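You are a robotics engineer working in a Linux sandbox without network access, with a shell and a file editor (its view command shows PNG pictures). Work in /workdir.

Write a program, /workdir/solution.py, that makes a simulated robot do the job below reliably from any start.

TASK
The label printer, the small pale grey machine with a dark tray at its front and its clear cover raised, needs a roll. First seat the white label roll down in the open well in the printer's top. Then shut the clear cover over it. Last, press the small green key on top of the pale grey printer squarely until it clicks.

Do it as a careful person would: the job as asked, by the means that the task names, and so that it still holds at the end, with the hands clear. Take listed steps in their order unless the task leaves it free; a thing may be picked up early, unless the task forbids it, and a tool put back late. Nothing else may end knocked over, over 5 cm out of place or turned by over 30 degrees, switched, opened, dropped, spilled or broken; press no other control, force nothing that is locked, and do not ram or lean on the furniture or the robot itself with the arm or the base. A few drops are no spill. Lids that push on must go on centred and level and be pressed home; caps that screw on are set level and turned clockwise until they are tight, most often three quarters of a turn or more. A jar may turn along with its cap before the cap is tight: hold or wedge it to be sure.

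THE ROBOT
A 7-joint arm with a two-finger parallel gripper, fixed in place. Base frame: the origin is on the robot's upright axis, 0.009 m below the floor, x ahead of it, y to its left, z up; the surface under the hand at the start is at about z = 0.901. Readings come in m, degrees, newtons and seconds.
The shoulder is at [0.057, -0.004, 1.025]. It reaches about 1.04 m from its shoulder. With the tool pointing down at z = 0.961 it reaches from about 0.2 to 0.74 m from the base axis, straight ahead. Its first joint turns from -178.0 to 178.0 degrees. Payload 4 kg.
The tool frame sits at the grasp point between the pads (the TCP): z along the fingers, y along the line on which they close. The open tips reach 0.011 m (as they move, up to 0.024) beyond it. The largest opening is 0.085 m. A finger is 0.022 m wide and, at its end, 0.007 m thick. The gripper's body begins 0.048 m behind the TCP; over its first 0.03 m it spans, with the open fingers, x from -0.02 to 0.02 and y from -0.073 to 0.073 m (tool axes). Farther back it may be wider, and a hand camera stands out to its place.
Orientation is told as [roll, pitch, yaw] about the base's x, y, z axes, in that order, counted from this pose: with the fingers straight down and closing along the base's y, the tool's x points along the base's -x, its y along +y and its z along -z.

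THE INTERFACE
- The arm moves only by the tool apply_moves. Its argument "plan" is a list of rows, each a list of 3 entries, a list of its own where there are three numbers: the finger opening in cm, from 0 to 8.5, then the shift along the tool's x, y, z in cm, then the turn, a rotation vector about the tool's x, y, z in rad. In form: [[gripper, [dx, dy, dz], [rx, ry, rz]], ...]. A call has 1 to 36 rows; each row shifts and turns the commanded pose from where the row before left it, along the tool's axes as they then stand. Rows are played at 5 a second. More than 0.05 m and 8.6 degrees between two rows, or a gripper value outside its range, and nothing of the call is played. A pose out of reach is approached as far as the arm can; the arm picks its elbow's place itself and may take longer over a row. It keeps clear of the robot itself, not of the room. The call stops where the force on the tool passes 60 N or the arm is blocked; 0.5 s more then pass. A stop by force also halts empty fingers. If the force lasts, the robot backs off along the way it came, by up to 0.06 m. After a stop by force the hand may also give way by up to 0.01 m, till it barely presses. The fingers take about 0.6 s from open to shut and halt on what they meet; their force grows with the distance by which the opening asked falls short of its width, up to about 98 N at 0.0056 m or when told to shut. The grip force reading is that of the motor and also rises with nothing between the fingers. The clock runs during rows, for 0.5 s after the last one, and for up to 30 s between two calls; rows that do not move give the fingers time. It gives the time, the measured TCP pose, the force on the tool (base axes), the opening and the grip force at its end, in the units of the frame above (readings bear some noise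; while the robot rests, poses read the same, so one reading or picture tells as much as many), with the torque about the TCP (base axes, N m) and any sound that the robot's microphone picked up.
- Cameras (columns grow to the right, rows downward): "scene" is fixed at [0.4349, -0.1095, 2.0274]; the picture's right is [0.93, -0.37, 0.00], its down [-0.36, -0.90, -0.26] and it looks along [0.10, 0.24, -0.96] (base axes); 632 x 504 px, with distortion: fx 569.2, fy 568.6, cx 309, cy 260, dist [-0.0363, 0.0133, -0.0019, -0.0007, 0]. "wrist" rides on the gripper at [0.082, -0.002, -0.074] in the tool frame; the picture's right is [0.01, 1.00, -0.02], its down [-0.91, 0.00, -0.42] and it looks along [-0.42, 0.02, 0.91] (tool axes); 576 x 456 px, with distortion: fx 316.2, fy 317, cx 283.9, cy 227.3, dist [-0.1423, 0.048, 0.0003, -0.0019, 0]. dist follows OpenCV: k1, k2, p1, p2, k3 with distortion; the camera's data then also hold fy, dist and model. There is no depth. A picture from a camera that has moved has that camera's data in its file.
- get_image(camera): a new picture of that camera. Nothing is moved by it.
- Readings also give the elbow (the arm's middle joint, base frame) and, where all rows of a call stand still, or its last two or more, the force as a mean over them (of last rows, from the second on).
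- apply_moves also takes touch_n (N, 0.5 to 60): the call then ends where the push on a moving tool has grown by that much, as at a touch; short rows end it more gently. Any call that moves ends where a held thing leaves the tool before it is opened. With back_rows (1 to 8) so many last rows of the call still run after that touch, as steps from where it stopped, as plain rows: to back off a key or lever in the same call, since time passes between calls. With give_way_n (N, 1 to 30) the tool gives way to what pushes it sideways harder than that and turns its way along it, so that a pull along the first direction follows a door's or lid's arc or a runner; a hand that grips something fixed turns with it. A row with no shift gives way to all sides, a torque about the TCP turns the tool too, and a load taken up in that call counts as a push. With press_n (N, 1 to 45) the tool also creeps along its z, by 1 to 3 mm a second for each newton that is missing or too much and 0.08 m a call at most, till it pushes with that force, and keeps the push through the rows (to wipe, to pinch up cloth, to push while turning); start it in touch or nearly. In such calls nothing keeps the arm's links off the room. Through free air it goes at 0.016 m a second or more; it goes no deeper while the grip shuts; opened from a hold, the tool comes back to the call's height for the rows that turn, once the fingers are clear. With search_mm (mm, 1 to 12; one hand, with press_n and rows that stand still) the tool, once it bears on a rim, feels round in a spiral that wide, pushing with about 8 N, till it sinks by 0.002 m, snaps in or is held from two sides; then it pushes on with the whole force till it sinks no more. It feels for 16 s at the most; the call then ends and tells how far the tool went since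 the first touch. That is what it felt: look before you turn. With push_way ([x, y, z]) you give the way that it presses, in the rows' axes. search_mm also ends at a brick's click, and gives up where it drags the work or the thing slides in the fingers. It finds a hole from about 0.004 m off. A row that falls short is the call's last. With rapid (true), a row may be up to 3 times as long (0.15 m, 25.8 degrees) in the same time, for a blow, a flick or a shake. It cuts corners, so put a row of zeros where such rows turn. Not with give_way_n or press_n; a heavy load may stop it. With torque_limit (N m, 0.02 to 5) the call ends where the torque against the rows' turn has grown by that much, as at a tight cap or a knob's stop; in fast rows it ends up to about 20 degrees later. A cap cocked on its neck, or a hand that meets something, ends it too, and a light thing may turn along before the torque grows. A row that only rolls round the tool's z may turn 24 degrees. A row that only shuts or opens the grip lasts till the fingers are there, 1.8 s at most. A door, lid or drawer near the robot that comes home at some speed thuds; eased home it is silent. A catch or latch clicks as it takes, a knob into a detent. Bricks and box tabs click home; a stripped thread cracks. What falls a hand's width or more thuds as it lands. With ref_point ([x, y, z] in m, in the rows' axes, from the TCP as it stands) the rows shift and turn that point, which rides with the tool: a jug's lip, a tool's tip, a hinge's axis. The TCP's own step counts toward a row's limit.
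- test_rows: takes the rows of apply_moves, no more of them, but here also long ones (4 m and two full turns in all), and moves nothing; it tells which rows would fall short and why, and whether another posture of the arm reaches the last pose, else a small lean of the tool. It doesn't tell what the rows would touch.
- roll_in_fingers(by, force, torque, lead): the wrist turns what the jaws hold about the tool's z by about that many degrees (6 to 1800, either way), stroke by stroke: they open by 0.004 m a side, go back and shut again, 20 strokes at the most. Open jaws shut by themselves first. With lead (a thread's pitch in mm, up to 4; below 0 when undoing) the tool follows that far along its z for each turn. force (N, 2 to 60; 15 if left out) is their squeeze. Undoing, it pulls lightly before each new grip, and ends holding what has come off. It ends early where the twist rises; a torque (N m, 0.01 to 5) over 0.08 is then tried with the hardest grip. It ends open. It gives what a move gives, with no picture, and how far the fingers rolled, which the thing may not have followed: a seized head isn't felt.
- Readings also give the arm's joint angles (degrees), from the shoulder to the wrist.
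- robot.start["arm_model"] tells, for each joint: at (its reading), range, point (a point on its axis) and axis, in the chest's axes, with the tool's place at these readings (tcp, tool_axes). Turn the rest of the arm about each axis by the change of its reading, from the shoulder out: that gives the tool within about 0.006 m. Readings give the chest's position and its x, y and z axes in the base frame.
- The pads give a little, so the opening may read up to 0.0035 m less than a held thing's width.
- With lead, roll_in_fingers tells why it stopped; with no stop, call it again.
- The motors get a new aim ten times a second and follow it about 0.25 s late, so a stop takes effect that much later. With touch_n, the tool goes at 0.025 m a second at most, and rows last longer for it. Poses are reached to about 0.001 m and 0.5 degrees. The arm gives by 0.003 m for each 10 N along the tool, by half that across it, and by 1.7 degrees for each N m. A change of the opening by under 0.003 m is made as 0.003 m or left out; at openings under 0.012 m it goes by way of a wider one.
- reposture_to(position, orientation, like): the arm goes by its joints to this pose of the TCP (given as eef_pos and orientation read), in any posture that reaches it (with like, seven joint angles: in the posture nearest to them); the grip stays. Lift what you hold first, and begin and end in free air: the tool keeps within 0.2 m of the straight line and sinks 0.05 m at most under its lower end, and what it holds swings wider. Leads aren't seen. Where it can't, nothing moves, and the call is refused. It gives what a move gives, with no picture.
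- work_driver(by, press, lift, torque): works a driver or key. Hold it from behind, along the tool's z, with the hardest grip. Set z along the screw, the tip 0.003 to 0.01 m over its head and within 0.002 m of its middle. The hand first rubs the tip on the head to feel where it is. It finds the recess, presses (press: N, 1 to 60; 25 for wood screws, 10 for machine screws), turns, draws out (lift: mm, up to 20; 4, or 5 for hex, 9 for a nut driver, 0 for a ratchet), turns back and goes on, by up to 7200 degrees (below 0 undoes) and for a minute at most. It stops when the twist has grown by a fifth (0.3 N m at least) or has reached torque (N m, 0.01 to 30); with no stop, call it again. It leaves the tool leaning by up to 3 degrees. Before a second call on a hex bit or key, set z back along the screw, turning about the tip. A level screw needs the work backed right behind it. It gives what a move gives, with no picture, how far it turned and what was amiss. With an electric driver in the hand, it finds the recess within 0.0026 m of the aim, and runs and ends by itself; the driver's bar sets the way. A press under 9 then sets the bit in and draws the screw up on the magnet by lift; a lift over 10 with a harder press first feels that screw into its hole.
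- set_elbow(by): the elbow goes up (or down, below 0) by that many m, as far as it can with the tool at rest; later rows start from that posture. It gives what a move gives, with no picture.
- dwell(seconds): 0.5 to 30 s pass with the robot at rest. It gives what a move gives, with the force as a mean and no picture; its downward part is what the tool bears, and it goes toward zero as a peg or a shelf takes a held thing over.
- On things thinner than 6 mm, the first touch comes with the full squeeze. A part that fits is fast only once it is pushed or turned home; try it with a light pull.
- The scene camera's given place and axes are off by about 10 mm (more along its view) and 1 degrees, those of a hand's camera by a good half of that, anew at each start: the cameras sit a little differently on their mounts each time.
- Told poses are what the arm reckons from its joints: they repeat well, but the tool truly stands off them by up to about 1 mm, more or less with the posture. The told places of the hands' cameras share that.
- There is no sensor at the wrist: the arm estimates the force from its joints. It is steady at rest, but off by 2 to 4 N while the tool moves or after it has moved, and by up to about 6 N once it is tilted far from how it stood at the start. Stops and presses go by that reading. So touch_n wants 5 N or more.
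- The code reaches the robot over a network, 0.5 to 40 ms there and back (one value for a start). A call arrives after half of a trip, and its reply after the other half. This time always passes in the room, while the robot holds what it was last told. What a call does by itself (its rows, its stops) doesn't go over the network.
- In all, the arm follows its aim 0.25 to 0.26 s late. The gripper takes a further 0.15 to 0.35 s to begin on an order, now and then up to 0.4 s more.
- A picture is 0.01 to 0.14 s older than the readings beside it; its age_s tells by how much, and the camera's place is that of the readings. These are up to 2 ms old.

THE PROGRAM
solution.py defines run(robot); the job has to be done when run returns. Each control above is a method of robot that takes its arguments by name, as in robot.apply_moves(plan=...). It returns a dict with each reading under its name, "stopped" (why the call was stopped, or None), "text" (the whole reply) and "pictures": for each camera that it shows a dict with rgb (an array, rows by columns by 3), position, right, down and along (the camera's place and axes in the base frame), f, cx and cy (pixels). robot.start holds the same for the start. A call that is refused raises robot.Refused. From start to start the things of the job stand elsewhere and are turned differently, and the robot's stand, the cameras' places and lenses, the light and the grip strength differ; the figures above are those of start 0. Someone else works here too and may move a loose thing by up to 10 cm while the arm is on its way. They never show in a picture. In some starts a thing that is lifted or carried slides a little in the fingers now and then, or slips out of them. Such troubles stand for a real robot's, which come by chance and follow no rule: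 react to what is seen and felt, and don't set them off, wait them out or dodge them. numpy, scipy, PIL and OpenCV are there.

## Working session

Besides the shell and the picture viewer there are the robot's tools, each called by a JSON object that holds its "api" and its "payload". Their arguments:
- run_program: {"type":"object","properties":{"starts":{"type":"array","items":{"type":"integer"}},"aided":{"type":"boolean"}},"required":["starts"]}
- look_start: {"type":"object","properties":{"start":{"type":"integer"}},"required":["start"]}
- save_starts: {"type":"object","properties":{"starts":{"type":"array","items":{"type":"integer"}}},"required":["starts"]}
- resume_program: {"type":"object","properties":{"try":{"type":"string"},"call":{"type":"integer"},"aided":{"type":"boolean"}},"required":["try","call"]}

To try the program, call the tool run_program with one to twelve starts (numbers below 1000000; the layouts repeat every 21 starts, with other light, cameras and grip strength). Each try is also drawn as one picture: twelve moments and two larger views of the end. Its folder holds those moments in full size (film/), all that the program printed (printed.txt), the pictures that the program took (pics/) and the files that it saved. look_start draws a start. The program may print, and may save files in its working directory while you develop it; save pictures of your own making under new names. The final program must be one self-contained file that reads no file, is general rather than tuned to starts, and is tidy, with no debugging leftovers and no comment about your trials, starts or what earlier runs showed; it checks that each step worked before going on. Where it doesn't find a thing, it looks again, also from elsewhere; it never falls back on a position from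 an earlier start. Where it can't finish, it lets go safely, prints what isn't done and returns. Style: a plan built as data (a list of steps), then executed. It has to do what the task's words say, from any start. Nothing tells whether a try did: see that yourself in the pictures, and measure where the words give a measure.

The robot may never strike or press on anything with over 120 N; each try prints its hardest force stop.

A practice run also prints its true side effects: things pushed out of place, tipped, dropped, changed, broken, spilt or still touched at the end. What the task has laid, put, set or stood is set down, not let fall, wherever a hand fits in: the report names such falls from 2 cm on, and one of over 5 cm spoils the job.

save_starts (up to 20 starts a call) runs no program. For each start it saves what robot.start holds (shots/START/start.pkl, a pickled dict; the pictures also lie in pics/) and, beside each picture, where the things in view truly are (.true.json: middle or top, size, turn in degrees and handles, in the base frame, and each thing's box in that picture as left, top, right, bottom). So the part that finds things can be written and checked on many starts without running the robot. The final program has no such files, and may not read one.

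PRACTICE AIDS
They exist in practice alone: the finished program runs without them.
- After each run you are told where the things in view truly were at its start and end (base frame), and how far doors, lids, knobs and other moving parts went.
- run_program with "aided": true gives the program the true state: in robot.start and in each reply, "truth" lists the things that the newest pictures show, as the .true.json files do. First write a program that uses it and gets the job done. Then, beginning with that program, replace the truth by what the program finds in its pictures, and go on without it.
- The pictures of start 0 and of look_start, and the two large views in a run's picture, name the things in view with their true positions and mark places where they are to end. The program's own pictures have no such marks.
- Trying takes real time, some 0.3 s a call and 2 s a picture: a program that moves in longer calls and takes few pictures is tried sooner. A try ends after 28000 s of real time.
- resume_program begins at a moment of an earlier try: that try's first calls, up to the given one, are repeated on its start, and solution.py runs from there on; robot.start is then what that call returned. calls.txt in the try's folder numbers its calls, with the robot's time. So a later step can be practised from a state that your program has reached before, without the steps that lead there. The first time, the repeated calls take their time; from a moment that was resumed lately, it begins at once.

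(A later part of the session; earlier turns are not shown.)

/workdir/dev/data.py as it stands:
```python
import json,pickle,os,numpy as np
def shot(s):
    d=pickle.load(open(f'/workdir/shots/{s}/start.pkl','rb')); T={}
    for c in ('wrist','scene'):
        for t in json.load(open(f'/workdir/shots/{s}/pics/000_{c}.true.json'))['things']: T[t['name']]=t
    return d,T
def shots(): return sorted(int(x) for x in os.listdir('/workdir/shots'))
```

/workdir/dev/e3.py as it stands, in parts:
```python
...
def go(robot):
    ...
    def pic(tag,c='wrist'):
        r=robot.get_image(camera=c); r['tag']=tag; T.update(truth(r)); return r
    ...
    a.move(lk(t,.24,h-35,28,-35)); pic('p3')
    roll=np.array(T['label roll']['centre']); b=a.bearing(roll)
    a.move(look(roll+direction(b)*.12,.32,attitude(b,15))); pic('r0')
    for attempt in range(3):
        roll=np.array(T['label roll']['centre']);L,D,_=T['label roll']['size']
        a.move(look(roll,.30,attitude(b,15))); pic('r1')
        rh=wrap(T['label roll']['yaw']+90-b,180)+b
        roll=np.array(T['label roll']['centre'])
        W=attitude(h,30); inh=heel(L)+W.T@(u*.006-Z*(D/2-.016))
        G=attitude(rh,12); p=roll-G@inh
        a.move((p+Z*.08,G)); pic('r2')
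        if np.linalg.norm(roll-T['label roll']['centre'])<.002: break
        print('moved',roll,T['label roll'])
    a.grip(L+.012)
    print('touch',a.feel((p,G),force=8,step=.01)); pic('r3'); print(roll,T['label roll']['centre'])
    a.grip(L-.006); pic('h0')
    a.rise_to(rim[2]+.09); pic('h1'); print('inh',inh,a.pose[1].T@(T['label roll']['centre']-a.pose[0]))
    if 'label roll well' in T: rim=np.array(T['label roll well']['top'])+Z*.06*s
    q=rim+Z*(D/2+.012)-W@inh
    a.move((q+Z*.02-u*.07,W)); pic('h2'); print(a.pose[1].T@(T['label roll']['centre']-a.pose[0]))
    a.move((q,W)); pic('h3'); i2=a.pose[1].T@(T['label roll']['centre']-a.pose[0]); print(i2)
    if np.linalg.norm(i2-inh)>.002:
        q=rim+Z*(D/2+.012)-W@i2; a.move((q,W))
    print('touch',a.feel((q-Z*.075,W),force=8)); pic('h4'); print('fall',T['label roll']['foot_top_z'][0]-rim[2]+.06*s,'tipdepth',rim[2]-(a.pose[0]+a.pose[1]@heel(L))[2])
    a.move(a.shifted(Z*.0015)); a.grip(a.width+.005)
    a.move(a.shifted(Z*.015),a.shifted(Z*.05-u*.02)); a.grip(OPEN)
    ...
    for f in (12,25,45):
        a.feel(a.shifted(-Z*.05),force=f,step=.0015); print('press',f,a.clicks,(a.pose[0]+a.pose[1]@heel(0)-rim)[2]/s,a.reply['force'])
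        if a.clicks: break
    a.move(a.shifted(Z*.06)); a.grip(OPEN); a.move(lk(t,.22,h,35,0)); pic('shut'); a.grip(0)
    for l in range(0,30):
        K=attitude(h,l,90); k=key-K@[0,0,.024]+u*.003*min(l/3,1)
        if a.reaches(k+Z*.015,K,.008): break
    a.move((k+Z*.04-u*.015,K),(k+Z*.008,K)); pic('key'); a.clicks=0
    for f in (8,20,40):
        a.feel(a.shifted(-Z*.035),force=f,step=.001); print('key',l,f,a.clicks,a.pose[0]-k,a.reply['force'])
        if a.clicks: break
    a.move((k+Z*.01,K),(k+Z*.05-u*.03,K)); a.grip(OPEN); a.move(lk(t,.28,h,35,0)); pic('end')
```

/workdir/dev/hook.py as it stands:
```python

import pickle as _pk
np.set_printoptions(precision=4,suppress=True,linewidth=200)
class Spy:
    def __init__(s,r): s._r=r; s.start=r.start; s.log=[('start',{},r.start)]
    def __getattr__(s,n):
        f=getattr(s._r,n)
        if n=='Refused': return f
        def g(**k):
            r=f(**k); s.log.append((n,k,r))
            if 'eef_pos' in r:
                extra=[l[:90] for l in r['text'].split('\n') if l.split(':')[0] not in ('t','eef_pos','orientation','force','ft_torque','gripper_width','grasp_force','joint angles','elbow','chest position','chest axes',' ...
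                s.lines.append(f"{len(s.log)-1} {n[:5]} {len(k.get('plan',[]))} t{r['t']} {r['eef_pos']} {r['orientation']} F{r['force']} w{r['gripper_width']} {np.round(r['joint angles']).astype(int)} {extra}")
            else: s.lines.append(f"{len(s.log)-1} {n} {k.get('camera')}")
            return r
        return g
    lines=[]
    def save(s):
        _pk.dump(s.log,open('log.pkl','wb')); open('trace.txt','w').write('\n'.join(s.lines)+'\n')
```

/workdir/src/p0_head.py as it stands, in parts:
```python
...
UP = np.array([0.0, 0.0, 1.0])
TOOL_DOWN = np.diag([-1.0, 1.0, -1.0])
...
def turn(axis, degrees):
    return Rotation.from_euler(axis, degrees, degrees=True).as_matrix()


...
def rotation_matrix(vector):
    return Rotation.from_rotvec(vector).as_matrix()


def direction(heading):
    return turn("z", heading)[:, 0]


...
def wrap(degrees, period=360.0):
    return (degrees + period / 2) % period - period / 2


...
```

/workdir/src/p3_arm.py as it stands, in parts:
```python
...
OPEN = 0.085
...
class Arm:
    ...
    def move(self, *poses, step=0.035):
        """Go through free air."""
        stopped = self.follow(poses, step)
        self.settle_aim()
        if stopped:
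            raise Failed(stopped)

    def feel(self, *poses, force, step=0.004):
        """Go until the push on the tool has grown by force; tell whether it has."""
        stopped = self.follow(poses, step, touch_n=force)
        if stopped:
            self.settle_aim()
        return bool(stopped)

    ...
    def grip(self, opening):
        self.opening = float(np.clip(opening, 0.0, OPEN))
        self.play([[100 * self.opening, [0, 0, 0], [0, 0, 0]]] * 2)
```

{"api": "run_program", "payload": {"starts": [5,9,11,17], "aided": true}}

```text
start 5: the program ran to its end; ended at 83 s after 54 calls; force stops 0; side effects: none; picture: runs/006_start5/film.png
truly, at the start (base frame, m): label roll middle [0.433, -0.017, 0.826], turned 43.0 degrees; label roll well top [0.808, 0.048, 0.84], turned -85.0 degrees; label roll cover middle [0.858, 0.052, 0.934], turned to 93.3 degrees (shut 0.0, open 100.0); print key middle [0.75, 0.009, 0.898], slid to -0.0 (shut 0.0, open 0.003); guest shampoo bottle middle [0.507, -0.047, 0.841], turned -37.0 degrees; guest shower gel bottle middle [0.507, 0.015, 0.841], turned -63.0 degrees
truly, at the end (base frame, m): label roll middle [0.805, 0.048, 0.865], turned 95.0 degrees; label roll well top [0.809, 0.048, 0.84], turned -85.0 degrees; label roll cover middle [0.809, 0.048, 0.905], turned to -0.0 degrees (shut 0.0, open 100.0); print key middle [0.751, 0.01, 0.898], slid to -0.0 (shut 0.0, open 0.003); label printer middle [0.764, 0.044, 0.848], turned -85.0 degrees; guest shower gel bottle middle [0.58, 0.016, 0.841], turned -83.0 degrees; dental kit box middle [0.645, 0.023, 0.81], turned -87.0 degrees; guest shampoo bottle middle [0.583, -0.028, 0.841], turned -89.0 degrees; wrapped lavender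 soap middle [0.585, 0.077, 0.809], turned -83.0 degrees; card write key middle [0.76, 0.188, 0.837], slid to -0.0 (shut 0.0, open 0.003); guest shower gel bottle middle [0.507, 0.015, 0.841], turned -63.0 degrees; door key card middle [0.653, 0.179, 0.802], turned -87.0 degrees; guest shampoo bottle middle [0.507, -0.047, 0.841], turned -37.0 degrees; label printer plug middle [0.958, 0.043, 0.959], turned -85.0 degrees; wrapped lavender soap middle [0.522, 0.085, 0.809], turned -60.0 degrees; door key card middle [0.583, 0.181, 0.802], turned -87.0 degrees
truly, parts that move: label roll cover turns from 0 (shut) to 100 (open) degrees: 93.3 at the start, -0 to 93.3 on the way, -0 at the end; print key slides from 0 (shut) to 3 (open) mm: -0 at the start, -0 to 1.9 on the way, -0 at the end; card write key slides from 0 (shut) to 3 (open) mm: -0 at the start, -0 to -0 on the way, -0 at the end; uv box lid turns from 0 (shut) to 92 (open) degrees: -0 at the start, -0 to -0 on the way, -0 at the end; flat number dial turns from 0 (shut) to 180 (open) degrees: 60 at the start, 60 to 60 on the way, 60 at the end
touch False
[ 0.433 -0.017  0.826] [0.433, -0.017, 0.826]
inh [-0.0103 -0.      0.0294] [-0.0103 -0.0005  0.0288]
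[-0.0107 -0.0004  0.0286]
[-0.01   -0.0007  0.0288]
touch True
fall 0.006000000000000026 tipdepth 0.006951005949774047
lean 32 False
arc False 0
3.1
press 12 1 0.019681696268308194 [-0.4, -1.1, -0.7]
key 0 8 1 [ 0.0008  0.0003 -0.0025] [1.0, -0.5, 3.9]

start 9: the program ran to its end; ended at 83 s after 57 calls; force stops 0; side effects: none; picture: runs/006_start9/film.png
truly, at the start (base frame, m): label roll middle [0.007, -0.334, 0.951], turned -7.0 degrees; label roll well top [0.043, -0.764, 0.967], turned -173.0 degrees; label roll cover middle [0.05, -0.826, 1.073], turned to 100.0 degrees (shut 0.0, open 100.0); print key middle [-0.002, -0.699, 1.032], slid to -0.0 (shut 0.0, open 0.003); guest shower gel bottle middle [0.015, -0.406, 0.965], turned -132.0 degrees; wrapped lavender soap middle [0.089, -0.439, 0.93], turned -156.0 degrees; door key card middle [0.18, -0.428, 0.922], turned -176.0 degrees; guest shower gel bottle middle [0.001, -0.503, 0.965], turned -172.0 degrees; guest shampoo bottle middle [-0.071, -0.429, 0.965], turned -162.0 degrees; wrapped lavender soap middle [0.071, -0.507, 0.93], turned -172.0 degrees; door key card middle [0.174, -0.503, 0.922], turned -170.0 degrees; guest shampoo bottle middle [-0.05, -0.508, 0.965], turned -177.0 degrees; door key card middle [0.204, -0.563, 0.922], turned -171.0 degrees; rechargeable cell middle [0.362, -0.461, 0.949], turned -173.0 degrees; dental kit box middle [0.01, -0.577, 0.933], turned 5.0 degrees; rechargeable cell middle [0.404, -0.456, 0.949], turned -173.0 degrees
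truly, at the end (base frame, m): label roll middle [0.044, -0.265, 0.952], turned 95.0 degrees; label roll well top [0.043, -0.765, 0.967], turned -173.0 degrees; label roll cover middle [0.043, -0.765, 1.04], turned to -0.0 degrees (shut 0.0, open 100.0); print key middle [-0.002, -0.699, 1.032], slid to -0.0 (shut 0.0, open 0.003); label printer middle [0.037, -0.713, 0.975], turned -173.0 degrees; dental kit box middle [0.01, -0.577, 0.933], turned 5.0 degrees; guest shower gel bottle middle [0.001, -0.503, 0.965], turned -172.0 degrees; guest shampoo bottle middle [-0.05, -0.508, 0.965], turned -177.0 degrees; card write key middle [0.203, -0.705, 0.963], slid to -0.0 (shut 0.0, open 0.003); label printer plug middle [0.042, -0.936, 1.103], turned -173.0 degrees; wrapped lavender soap middle [0.071, -0.507, 0.93], turned -172.0 degrees; label printer cord middle [0.056, -0.863, 0.961]; flat number dial middle [0.216, -0.789, 0.968], turned to 60.0 degrees (shut 0.0, open 180.0); door key card middle [0.204, -0.563, 0.922], turned -171.0 degrees; guest shampoo bottle middle [-0.071, -0.429, 0.965], turned -162.0 degrees; guest shower gel bottle middle [0.015, -0.406, 0.965], turned -132.0 degrees
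truly, parts that move: label roll cover turns from 0 (shut) to 100 (open) degrees: 100 at the start, -0 to 100 on the way, -0 at the end; print key slides from 0 (shut) to 3 (open) mm: -0 at the start, -0 to 2.5 on the way, -0 at the end; card write key slides from 0 (shut) to 3 (open) mm: -0 at the start, -0 to -0 on the way, -0 at the end; flat number dial turns from 0 (shut) to 180 (open) degrees: 60 at the start, 60 to 60 on the way, 60 at the end; uv box lid turns from 0 (shut) to 92 (open) degrees: -0 at the start, -0 to -0 on the way, -0 at the end
touch False
[ 0.007 -0.334  0.951] [0.044, -0.265, 0.952]
inh [-0.0123  0.      0.0311] [-0.1113 -0.0293  0.1473]
[-0.4503 -0.0605 -0.0603]
[-0.5013 -0.0593 -0.1123]
touch False
fall -0.049999999999999954 tipdepth -0.060405064593556324
lean 48 False
arc False 0
8.2
press 12 1 0.017440541005569764 [1.5, 3.4, 1.5]
key 13 8 1 [-0.     -0.0008 -0.0025] [1.7, 1.2, 3.0]

start 11: the program ran to its end; ended at 88 s after 54 calls; force stops 0; side effects: none; picture: runs/006_start11/film.png
truly, at the start (base frame, m): label roll middle [0.271, 0.066, 0.917], turned 2.0 degrees; label roll well top [0.75, 0.027, 0.932], turned -90.0 degrees; label roll cover middle [0.804, 0.027, 1.038], turned to 90.3 degrees (shut 0.0, open 100.0); print key middle [0.681, -0.009, 0.996], slid to -0.0 (shut 0.0, open 0.003); rechargeable cell middle [0.495, 0.372, 0.915], turned -90.0 degrees; door key card middle [0.442, 0.2, 0.889], turned -93.0 degrees; rechargeable cell middle [0.495, 0.414, 0.915], turned -90.0 degrees; rechargeable cell middle [0.496, 0.456, 0.915], turned -90.0 degrees; door key card middle [0.504, 0.205, 0.889], turned -86.0 degrees; wrapped lavender soap middle [0.437, 0.109, 0.897], turned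 -103.0 degrees; rechargeable cell middle [0.496, 0.497, 0.915], turned -90.0 degrees; door key card middle [0.575, 0.2, 0.889], turned -94.0 degrees; guest shower gel bottle middle [0.398, 0.012, 0.933], turned -64.0 degrees; wrapped lavender soap middle [0.505, 0.086, 0.897], turned -89.0 degrees; guest shower gel bottle middle [0.493, 0.018, 0.933], turned -89.0 degrees; guest shampoo bottle middle [0.439, -0.034, 0.933], turned -86.0 degrees
truly, at the end (base frame, m): label roll middle [0.746, 0.028, 0.96], turned -90.0 degrees; label roll cover middle [0.751, 0.027, 1.004], turned to -0.0 degrees (shut 0.0, open 100.0); print key middle [0.681, -0.009, 0.996], slid to -0.0 (shut 0.0, open 0.003); label printer middle [0.7, 0.028, 0.941], turned -90.0 degrees; dental kit box middle [0.565, 0.018, 0.899], turned -92.0 degrees; guest shower gel bottle middle [0.493, 0.018, 0.933], turned -89.0 degrees; guest shampoo bottle middle [0.491, -0.032, 0.933], turned -95.0 degrees; card write key middle [0.712, 0.189, 0.929], slid to -0.0 (shut 0.0, open 0.003); wrapped lavender soap middle [0.505, 0.086, 0.897], turned -89.0 degrees; label printer plug middle [0.917, 0.005, 1.065], turned -90.0 degrees; guest shampoo bottle middle [0.439, -0.034, 0.933], turned -86.0 degrees; label printer cord middle [0.848, 0.028, 0.927]; door key card middle [0.575, 0.2, 0.889], turned -94.0 degrees; flat number dial middle [0.795, 0.191, 0.934], turned to 60.0 degrees (shut 0.0, open 180.0); guest shower gel bottle middle [0.398, 0.012, 0.933], turned -64.0 degrees; wrapped lavender soap middle [0.437, 0.109, 0.897], turned -103.0 degrees
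truly, parts that move: label roll cover turns from 0 (shut) to 100 (open) degrees: 90.3 at the start, -0 to 90.3 on the way, -0 at the end; print key slides from 0 (shut) to 3 (open) mm: -0 at the start, -0 to 2.7 on the way, -0 at the end; card write key slides from 0 (shut) to 3 (open) mm: -0 at the start, -0 to -0 on the way, -0 at the end; flat number dial turns from 0 (shut) to 180 (open) degrees: 60 at the start, 60 to 60 on the way, 60 at the end; uv box lid turns from 0 (shut) to 92 (open) degrees: -0 at the start, -0 to -0 on the way, -0 at the end
touch False
[0.271 0.066 0.917] [0.271, 0.066, 0.917]
inh [-0.0118  0.      0.0309] [-0.011   0.0002  0.0311]
[-0.0113  0.0007  0.0305]
[-0.0109  0.0009  0.0304]
touch True
fall 0.003999999999999976 tipdepth 0.009469155746279934
lean 32 False
arc False 0
2.6
press 12 1 0.020515903475261495 [-0.6, 0.3, 1.3]
key 0 8 1 [ 0.0001  0.     -0.0029] [0.5, -0.4, 3.2]

start 17: the program ran to its end; ended at 87 s after 54 calls; force stops 0; side effects: none; picture: runs/006_start17/film.png
truly, at the start (base frame, m): label roll middle [0.366, 0.014, 0.964], turned -41.0 degrees; label roll well top [0.808, 0.06, 0.98], turned -83.0 degrees; label roll cover middle [0.863, 0.067, 1.09], turned to 89.2 degrees (shut 0.0, open 100.0); print key middle [0.742, 0.014, 1.047], slid to -0.0 (shut 0.0, open 0.003); guest shampoo bottle middle [0.442, -0.075, 0.982], turned -99.0 degrees; guest shower gel bottle middle [0.464, -0.016, 0.982], turned -44.0 degrees; guest shampoo bottle middle [0.522, -0.05, 0.982], turned -84.0 degrees; wrapped lavender soap middle [0.452, 0.069, 0.96], turned -76.0 degrees; guest shower gel bottle middle [0.544, 0.017, 0.982], turned -82.0 degrees; guest tray middle [0.57, -0.207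, 0.947], turned -83.0 degrees; wrapped lavender soap middle [0.517, 0.115, 0.943], turned -63.0 degrees; dental kit box middle [0.619, 0.027, 0.945], turned -85.0 degrees; door key card middle [0.468, 0.198, 0.935], turned -86.0 degrees
truly, at the end (base frame, m): label roll middle [0.805, 0.059, 1.01], turned -83.0 degrees; label roll cover middle [0.809, 0.06, 1.055], turned to -0.0 degrees (shut 0.0, open 100.0); print key middle [0.742, 0.014, 1.047], slid to -0.0 (shut 0.0, open 0.003); label printer middle [0.757, 0.054, 0.989], turned -83.0 degrees; guest shower gel bottle middle [0.544, 0.017, 0.982], turned -82.0 degrees; dental kit box middle [0.619, 0.027, 0.945], turned -85.0 degrees; guest shampoo bottle middle [0.522, -0.05, 0.982], turned -84.0 degrees; card write key middle [0.748, 0.222, 0.977], slid to -0.0 (shut 0.0, open 0.003); wrapped lavender soap middle [0.517, 0.115, 0.943], turned -63.0 degrees; wrapped lavender soap middle [0.452, 0.069, 0.96], turned -76.0 degrees; label printer plug middle [0.983, 0.059, 1.118], turned -83.0 degrees; door key card middle [0.602, 0.223, 0.935], turned -82.0 degrees; door key card middle [0.542, 0.208, 0.935], turned -83.0 degrees; flat number dial middle [0.833, 0.235, 0.982], turned to 60.0 degrees (shut 0.0, open 180.0); label printer cord middle [0.909, 0.074, 0.974]; door key card middle [0.468, 0.198, 0.935], turned -86.0 degrees
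truly, parts that move: label roll cover turns from 0 (shut) to 100 (open) degrees: 89.2 at the start, -0 to 89.2 on the way, -0 at the end; print key slides from 0 (shut) to 3 (open) mm: -0 at the start, -0 to 2.8 on the way, -0 at the end; card write key slides from 0 (shut) to 3 (open) mm: -0 at the start, -0 to -0 on the way, -0 at the end; uv box lid turns from 0 (shut) to 92 (open) degrees: -0 at the start, -0 to -0 on the way, -0 at the end; flat number dial turns from 0 (shut) to 180 (open) degrees: 60 at the start, 60 to 60 on the way, 60 at the end
touch False
[0.366 0.014 0.964] [0.366, 0.014, 0.964]
inh [-0.0123  0.      0.0308] [-0.0119 -0.0001  0.0321]
[-0.012   0.0004  0.0311]
[-0.0116  0.0004  0.0313]
touch True
fall 0.0020000000000000018 tipdepth 0.010894634944398351
lean 46 False
arc False 0
8.5
press 12 0 0.01907944242446464 [-3.6, -1.7, 1.1]
press 25 1 0.014770055119948118 [-4.2, -1.0, 1.6]
key 11 8 1 [ 0.0007  0.0002 -0.0027] [0.4, -0.9, 2.0]
```

```bash
cd /workdir; cat > src/p1_printer.py <<'E'
# ---------------------------------------------------------------- pictures

class Camera:
    """A pinhole camera in the base frame."""

    def __init__(self, position, axes, matrix):
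        self.position, self.axes, self.matrix = position, axes, matrix

    def remounted(self, error):
        """The camera after a small shift and turn, given in its own axes."""
        return Camera(self.position + error[:3] @ self.axes, rotation_matrix(error[3:]) @ self.axes, self.matrix)

    def project(self, points):
        seen = (points - self.position) @ self.axes.T @ self.matrix.T
        return seen[..., :2] / np.maximum(seen[..., 2:], 0.005)

    def rays(self, pixels):
        flat = (pixels - self.matrix[:2, 2]) / self.matrix.diagonal()[:2]
        return flat @ self.axes[:2] + self.axes[2]

    def at_height(self, pixels, height):
        rays = self.rays(pixels)
        return self.position + rays * (height - self.position[2]) / rays[..., 2:]


class View:
    """A picture freed of distortion, with its camera as told and as corrected."""

    def __init__(self, picture, mount_error=np.zeros(6)):
        matrix = np.array([[picture["f"], 0, picture["cx"]],
                           [0, picture.get("fy", picture["f"]), picture["cy"]], [0, 0, 1.0]])
        self.told = Camera(np.array(picture["position"], float),
                           np.array([picture["right"], picture["down"], picture["along"]], float), matrix)
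        self.camera = self.told.remounted(mount_error)
        self.size = picture["rgb"].shape[1::-1]
        maps = cv2.initUndistortRectifyMap(matrix, np.array(picture.get("dist", np.zeros(5)), float), None, matrix,
                                           self.size, cv2.CV_32FC1)
        plain = cv2.remap(np.float32(picture["rgb"]), *maps, cv2.INTER_CUBIC, borderMode=cv2.BORDER_REPLICATE)
        self.rgb = np.clip(cv2.GaussianBlur(plain, (0, 0), 0.7), 0, 255)
        self.grey = self.rgb.mean(axis=2)

    def shows(self, pixels):
        return np.all((pixels > 2) & (pixels < np.array(self.size) - 3), axis=-1)


def sample(image, pixels):
    """Interpolated values of a grey or colour image."""
    if image.ndim == 3:
        return np.stack([sample(image[..., c], pixels) for c in range(image.shape[2])], axis=-1)
    return ndimage.map_coordinates(image, [pixels[..., 1], pixels[..., 0]], order=1, mode="nearest")


def find_edges(image, pixels, normals, reach):
    """The strongest edge along each normal and its steepness. In a grey image only a rise counts."""
    steps = np.arange(-reach - 1, reach + 1.01, 0.25)
    profile = sample(image, pixels[:, None] + steps[:, None] * normals[:, None])
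    slope = 4 * ndimage.gaussian_filter1d(profile, 2.0, axis=1, order=1, mode="nearest")[:, 4:-4]
    if image.ndim == 3:
        slope = np.linalg.norm(slope, axis=2)
    return pixels + steps[4:-4][slope.argmax(axis=1), None] * normals, slope.max(axis=1)


def circle(radius, count):
    angles = np.linspace(0, 2 * np.pi, count, endpoint=False)
    return radius * np.c_[np.cos(angles), np.sin(angles), np.zeros(count)]


def rectangle(half_x, half_y):
    return np.array([[half_x, half_y, 0], [half_x, -half_y, 0], [-half_x, -half_y, 0], [-half_x, half_y, 0]])


def along_sides(corners, count):
    """Points on each side of a polygon, short of its corners."""
    share = np.linspace(0.1, 0.9, count)[:, None]
    return corners[:, None] + share * (np.roll(corners, -1, axis=0) - corners)[:, None]


# ---------------------------------------------------------------- the printer
# Its shape at scale 1, from the middle of the well's rim: x toward the hinge, y to the left, z up.

WELL_HALF = np.array([0.032, 0.0445])
WELL_DEPTH = 0.060
PRINTER_HEIGHT = 0.1036
KEY_TOP = np.array([-0.0683, -0.0364, 0.007])
KEY_MIDDLE = KEY_TOP * [1, 1, 0.5]
KEY_RADIUS = 0.009
LAMP = np.array([-0.0683, 0.0364, 0.001])
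HINGE = np.array([0.0434, 0.0, 0.002])
TAB_SPAN = (0.082, 0.101)
TAB_FACES = (0.0085, 0.0125)
TAB_HALF_WIDTH = 0.0155
ROLL_LENGTH, ROLL_RADIUS = 0.064, 0.028
LANDMARKS = np.vstack([rectangle(*WELL_HALF), KEY_MIDDLE])


class Printer(namedtuple("Printer", "rim heading scale")):
    def place(self, points):
        return self.rim + self.scale * np.asarray(points) @ turn("z", self.heading).T

    @property
    def back(self):
        return direction(self.heading)

    @property
    def table(self):
        return self.rim[2] - PRINTER_HEIGHT * self.scale

    def on_cover(self, angle, radius, above, side=0.0):
        """Points that ride on the cover, when it is open by angle."""
        points = np.stack(np.broadcast_arrays(-np.asarray(radius), side, above), axis=-1)
        return self.place(HINGE + points @ turn("y", angle).T)


def green_spots(view):
    """Middle and radius, in pixels, of each compact patch of pure green."""
    red, green, blue = np.moveaxis(view.rgb, 2, 0)
    excess = (green - np.maximum(red, blue)) / (green + 25)
    count, labels, stats, _ = cv2.connectedComponentsWithStats(np.uint8(excess > 0.13))
    spots = []
    for label in range(1, count):
        width, height, area = stats[label, 2:]
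        if area >= 12 and area > 0.45 * width * height and max(width, height) < 2.2 * min(width, height):
            patch = ndimage.binary_fill_holes(labels == label)
            spots.append((np.argwhere(patch).mean(axis=0)[::-1], np.sqrt(patch.sum() / np.pi)))
    return spots


def spot_printer(view, scale):
    """The green key that has a pale top with a darker well and a lamp around it, as a rough printer, or None."""
    inner = along_sides(rectangle(*(WELL_HALF - 0.004)), 7).reshape(-1, 3)
    outer = along_sides(rectangle(*(WELL_HALF + 0.004)), 7).reshape(-1, 3)
    deck = [[x, y, 0] for x in (-0.05, -0.062, -0.074) for y in (-0.015, 0, 0.015)]
    points = np.vstack([inner, LAMP + circle(0.001, 4), outer, deck, LAMP + circle(0.009, 6)])
    pale = np.arange(len(points)) >= len(inner) + 4
    pattern = (pale - pale.mean()) / pale.std()
    headings = np.arange(-180, 180, 2.0)
    offsets = scale * (points - KEY_MIDDLE) @ turn("z", headings[:, None]).transpose(0, 2, 1)
    whiteness = np.log(view.rgb.min(axis=2) + 60)
    best, best_score = None, 0.62
    for pixel, radius in green_spots(view):
        ray = view.camera.rays(pixel)
        for depth in KEY_RADIUS * scale * view.camera.matrix[0, 0] / radius * 1.025 ** np.arange(-14, 17):
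            key = view.camera.position + depth * ray
            values = sample(whiteness, view.camera.project(key + offsets))
            level = np.median(values[:, pale], axis=1, keepdims=True)
            values = np.maximum(values, level - 0.25)
            scores = (values * pattern).mean(axis=1) / (values.std(axis=1) + 0.01) * (level[:, 0] > np.log(150))
            index = scores.argmax()
            if scores[index] > best_score:
                rim = key - scale * turn("z", headings[index]) @ KEY_MIDDLE
                best, best_score = Printer(rim, headings[index], scale), scores[index]
    spot_printer.score = best_score  #DEV
    return best


def read_landmarks(view, rough):
    """Pixels of the well's corners and of the key, or None if the rim isn't clean."""
    corners = view.camera.project(rough.place(LANDMARKS[:4]))
    for reach in (2 + 0.05 * np.linalg.norm(corners[0] - corners[1]), 2):
        lines = []
        for side in along_sides(corners, 30):
            normal = (side[-1] - side[0])[::-1] * [1, -1]
            normal *= np.sign(normal @ (side[0] - corners.mean(axis=0))) / np.linalg.norm(normal)
            edge, _ = find_edges(view.grey, side, np.tile(normal, (len(side), 1)), reach)
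            dx, dy, x, y = cv2.fitLine(np.float32(edge), cv2.DIST_L1, 0, 0.01, 0.001).ravel()
            lines.append(np.array([dy, -dx, dx * y - dy * x], float))
            if reach == 2 and np.median(np.abs(edge @ lines[-1][:2] + lines[-1][2])) > 0.6:
                return None
        crossings = np.cross(np.roll(lines, 1, axis=0), lines)
        corners = crossings[:, :2] / crossings[:, 2:]
        if not view.shows(corners).all():
            return None
    return np.vstack([corners, view.camera.project(rough.place(KEY_MIDDLE))])


def fit_printer(sightings, rough):
    """The printer, and the error in the hand camera's mounting, that explain all (camera, landmarks) pairs."""
    def misfit(x):
        points = Printer(x[:3], x[3], x[4]).place(LANDMARKS)
        errors = [(camera.remounted(x[5:]).project(points) - pixels).ravel() / 0.5 for camera, pixels in sightings]
        return np.concatenate(errors + [[(x[4] - 1) / 0.08], x[5:8] / 0.004, x[8:] / 0.007])

    x = least_squares(misfit, np.r_[rough.rim, rough.heading, rough.scale, np.zeros(6)], x_scale="jac").x
    fit_printer.rms = np.std(misfit(x)[:-7]) * .5  #DEV
    return Printer(x[:3], x[3], x[4]), x[5:]


E
cat > dev/lib.py <<'E'
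import glob,pickle,time
from data import *
for f in sorted(glob.glob('/workdir/src/p*.py')): exec(compile(open(f).read(),f,'exec'))
np.set_printoptions(precision=4,suppress=True,linewidth=200)
def true_printer(T):
    c=T['label roll cover']; piv=np.array(c['pivot']); key=np.array(T['print key']['handles'][0])
    h=np.degrees(np.arctan2(-c['axis'][0],c['axis'][1])); s=np.linalg.norm((piv-key)[:2])/.1174
    if 'label roll well' in T: s=(s+T['label roll well']['size'][0]/.089+T['label roll well']['size'][1]/.064)/3
    R=turn('z',h); est=[piv-s*R@HINGE,key-s*R@KEY_TOP]
    if 'label roll well' in T: est.append(np.array(T['label roll well']['top'])+UP*WELL_DEPTH*s)
    return Printer(np.mean(est,0),h,s)
def runlog(d):
    L=pickle.load(open(d+'/log.pkl','rb')); T={}; out=[]
    for i,(n,k,r) in enumerate(L):
        if 'eef_pos' in r: last=r
        if r.get('pictures'):
            T=dict(T); T.update({x['name']:x for x in r.get('truth',[])})
            out.append(dict(i=i,tag=r.get('tag','start' if i==0 else ''),pics=r['pictures'],T=T,r=last,pose=(np.array(last['eef_pos']),turn('xyz',last['orientation'])@TOOL_DOWN)))
    return out
E
cat > dev/t4.py <<'E'
from lib import *
out=[]
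for s in shots():
    d,T=shot(s); P=true_printer(T); v=View(d['pictures']['scene']); t=time.time(); p=spot_printer(v,P.scale)
    if p is None: print(s,'none'); continue
    e=p.rim-P.rim; out.append(np.r_[e,wrap(p.heading-P.heading),spot_printer.score,time.time()-t])
    if np.abs(e).max()>.06 or spot_printer.score<.8: print(s,out[-1])
out=np.array(out); print(out.mean(0),out.std(0),out.min(0),out.max(0),sep='\n')
for d in sorted(glob.glob('runs/006*')):
    S=[]
    for e in runlog(d):
        if e['tag'] in('far','p0','p1','p2','p3'):
            P=true_printer(e['T']); v=View(e['pics']['wrist']); p=spot_printer(v,1.)
            lm=p and read_landmarks(v,p)
            if lm is None: print(d,e['tag'],p,'fail'); continue
            S.append((v.told,lm)); f,m=fit_printer(S,p)
            print(d[5:],e['tag'],round(spot_printer.score,2),np.round(turn('z',-P.heading)@(f.rim-P.rim)*1e3,1),round(f.heading-P.heading,2),round(f.scale-P.scale,3),np.round(m*1e3,1),round(fit_printer.rms,2))
E
python3 dev/t4.py
```

```text
[ 0.0001  0.0007 -0.0001 -0.1085  0.9107  0.109 ]
[0.0106 0.0124 0.0158 0.8561 0.0053 0.0441]
[-0.0239 -0.0259 -0.0379 -2.2321  0.8976  0.073 ]
[0.0293 0.0366 0.032  1.7094 0.9221 0.247 ]
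006_start11 far 0.9 [2.7 1.9 3.5] -0.04 -0.003 [-0.  -0.  -0.   3.3 -1.9  0.3] 0.19
006_start11 p0 0.9 [2.1 0.9 3.2] -0.11 -0.007 [-0.  -0.   0.   5.  -3.5 -1.9] 0.17
006_start11 p1 0.9 [-1.1  0.5  1.4] -0.05 -0.006 [ 0.2  2.7  0.4  7.6 -4.2 -2.2] 0.16
006_start11 p2 0.9 [-1.2  0.4  1.3] -0.02 -0.006 [-0.5  2.9  0.4  7.7 -6.5 -2.2] 0.16
006_start11 p3 0.91 [-0.8  0.4  0.4] -0.01 -0.005 [-0.3  2.7  1.1  7.6 -6.4 -1.9] 0.17
006_start17 far 0.9 [-9.6  2.9  5. ] -0.01 -0.045 [ 0.  -0.  -0.  10.4  1.9 -0.2] 1.54
006_start17 p0 0.9 [1.3 1.7 3.2] -0.56 -0.021 [ -1.9  -3.1   0.6  -0.3   0.7 -14.4] 1.16
006_start17 p1 0.9 [-0.3  0.6  2.6] -0.55 -0.02 [ -0.6  -1.6   0.7   0.3   1.3 -16.1] 0.96
006_start17 p2 0.9 [-0.6  0.6  2. ] -0.52 -0.019 [ -2.2  -2.2   0.4   3.4  -3.3 -16.5] 0.86
006_start17 p3 0.9 [ 0.6  0.3 -1.7] -0.51 -0.016 [ -2.1  -2.3   3.8   3.3  -3.2 -16.3] 0.78
006_start5 far 0.91 [ 34.8  14.7 -42.8] 0.65 0.098 [-0.  -0.  -0.   2.4 -0.1 -0. ] 0.28
runs/006_start5 p0 Printer(rim=array([0.8265, 0.057 , 0.8636]), heading=np.float64(6.0), scale=1.0) fail
006_start5 p1 0.92 [-1.2  1.1  7.8] 0.59 -0.018 [ 6.4  1.6  0.2  5.8 -7.2 -0.7] 0.22
006_start5 p2 0.91 [-3.  -0.3  8. ] 0.33 -0.022 [  3.7   3.9   0.8   3.4 -14.8  -5.6] 0.2
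006_start5 p3 0.91 [-2.3 -0.5  6.4] 0.32 -0.019 [  3.8   3.8   1.8   3.6 -14.9  -5.7] 0.19
runs/006_start9 far Printer(rim=array([ 0.0386, -0.7612,  1.0266]), heading=np.float64(-84.0), scale=1.0) fail
006_start9 p0 0.9 [-1.3 -2.6 -0.4] -0.59 -0.031 [-0.  -0.   0.   0.8 -0.7  0.1] 0.16
006_start9 p1 0.91 [ 0.7 -0.5 -6.3] -0.55 -0.011 [-2.3  0.1 -0.1  1.2 -1.1  0.5] 0.17
006_start9 p2 0.89 [ 0.1 -0.5 -5.2] -0.43 -0.016 [-2.5  0.  -0.1  1.9 -2.1  0.6] 0.2
006_start9 p3 0.92 [ 0.1 -0.5 -4.9] -0.42 -0.015 [-2.6  0.1 -0.2  1.3 -2.7  0.8] 0.22
```

```bash
cd /workdir; cat > dev/t5.py <<'E'
from lib import *
ims=[];fs=[]
for d,tag in (('runs/006_start17','far'),('runs/006_start5','p0'),('runs/006_start9','far'),('runs/006_start11','p2')):
    e=[e for e in runlog(d) if e['tag']==tag][0]
    v=View(e['pics']['wrist']); p=spot_printer(v,1.); lm=read_landmarks(v,p)
    im=np.uint8(v.rgb).copy()
    for q in v.camera.project(p.place(LANDMARKS)): cv2.circle(im,tuple(np.int32(np.round(q))),1,(255,0,0),-1)
    if lm is not None:
        for q in lm: cv2.circle(im,tuple(np.int32(np.round(q))),1,(0,0,255),-1)
    c=np.int32(v.camera.project(p.rim)); im2=cv2.copyMakeBorder(im,100,100,100,100,cv2.BORDER_CONSTANT)
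    ims.append(cv2.resize(im2[c[1]+40:c[1]+184,c[0]+28:c[0]+172],None,fx=3,fy=3,interpolation=cv2.INTER_CUBIC))
    fs.append(cv2.resize(np.uint8(255*(im[256:]/255)**.7),None,fx=1.5,fy=1.5))
cv2.imwrite('pics/a.png',np.vstack([np.hstack(ims),np.hstack(fs[:2]),np.hstack(fs[2:])])[...,::-1])
E
python3 dev/t5.py
```

```text
(no output)
```

View /workdir/pics/a.png

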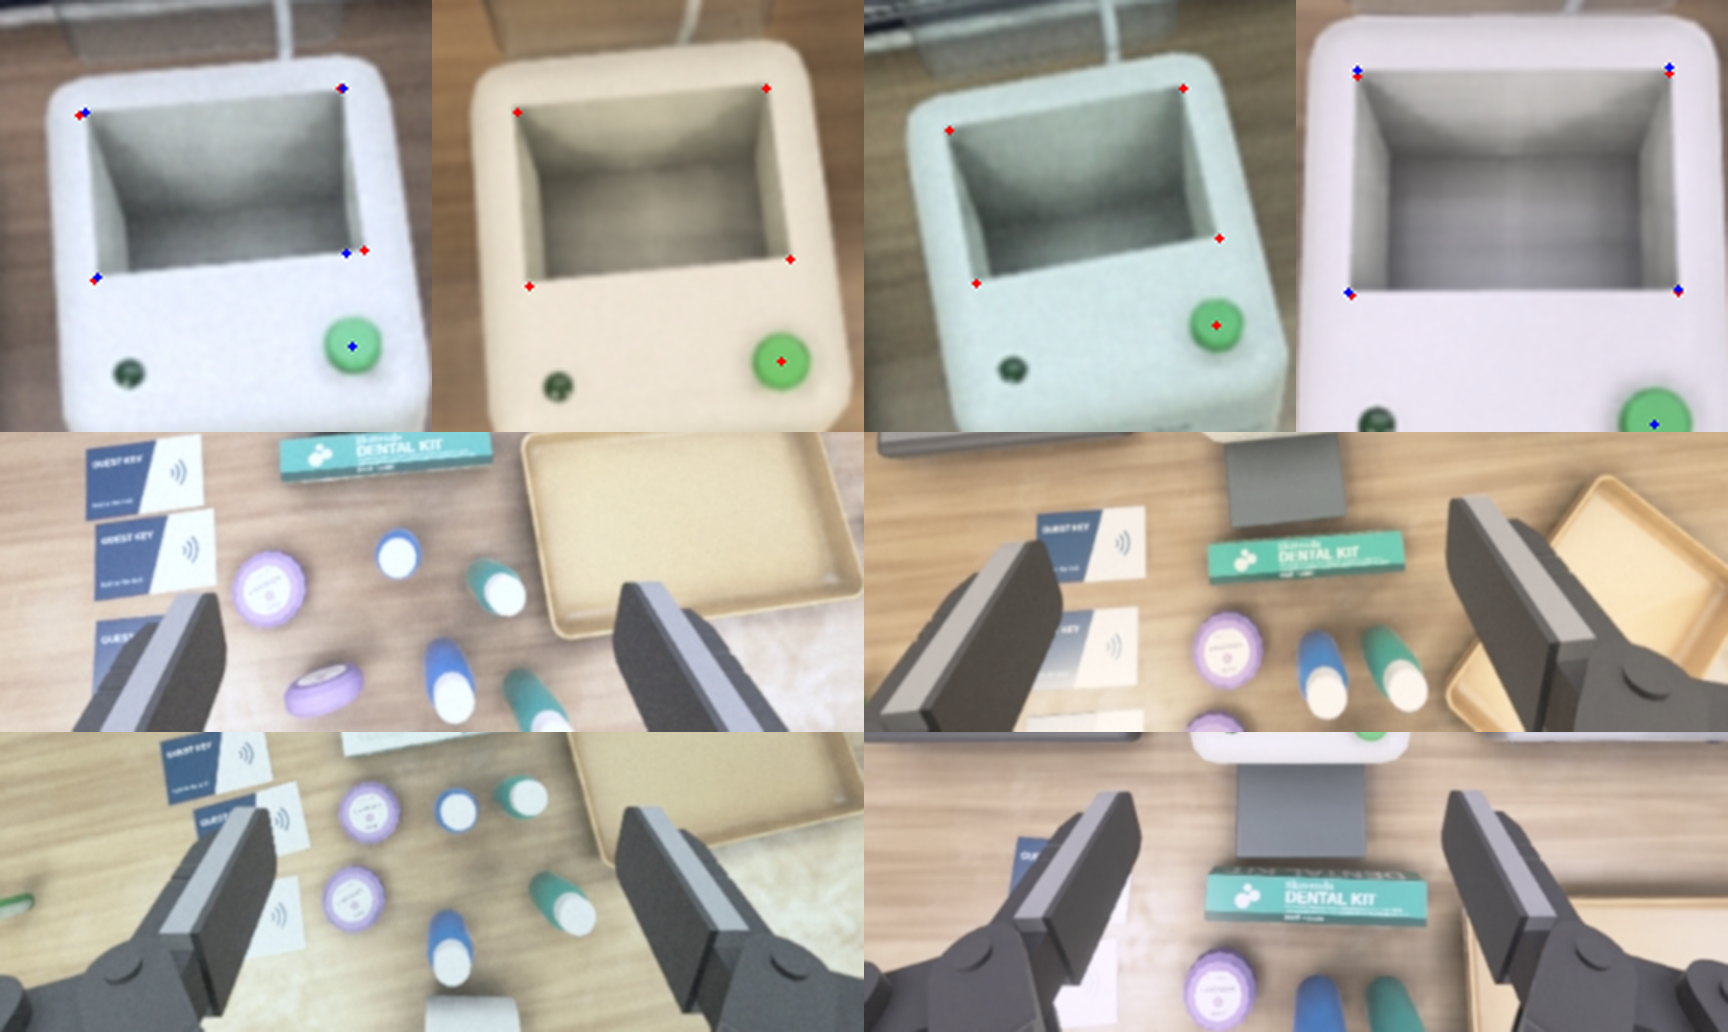

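```bash
cd /workdir; python3 - <<'E'
s=open('dev/e3.py').read()
s=s.replace("""        if np.linalg.norm(roll-T['label roll']['centre'])<.002: break
        print('moved',roll,T['label roll'])
    a.grip(L+.012)
    print('touch',a.feel((p,G),force=8,step=.01)); pic('r3'); print(roll,T['label roll']['centre'])
""","""        if np.linalg.norm(roll-T['label roll']['centre'])<.002:
            a.grip(L+.012); tt=a.feel((p,G),force=8,step=.01); pic('r3')
            if tt: print('touched')
            if np.linalg.norm(roll-T['label roll']['centre'])<.002: break
            a.move((p+Z*.1,G)); a.grip(OPEN)
        print('moved',roll,T['label roll'])
""").replace("D/2-.016","D/2-.019").replace("for f in (8,20,40)","for f in (11,20,40)")
open('dev/e3.py','w').write(s)
E
cat src/p0_head.py src/p3_arm.py dev/hook.py dev/e3.py > solution.py
```

```text
(no output)
```

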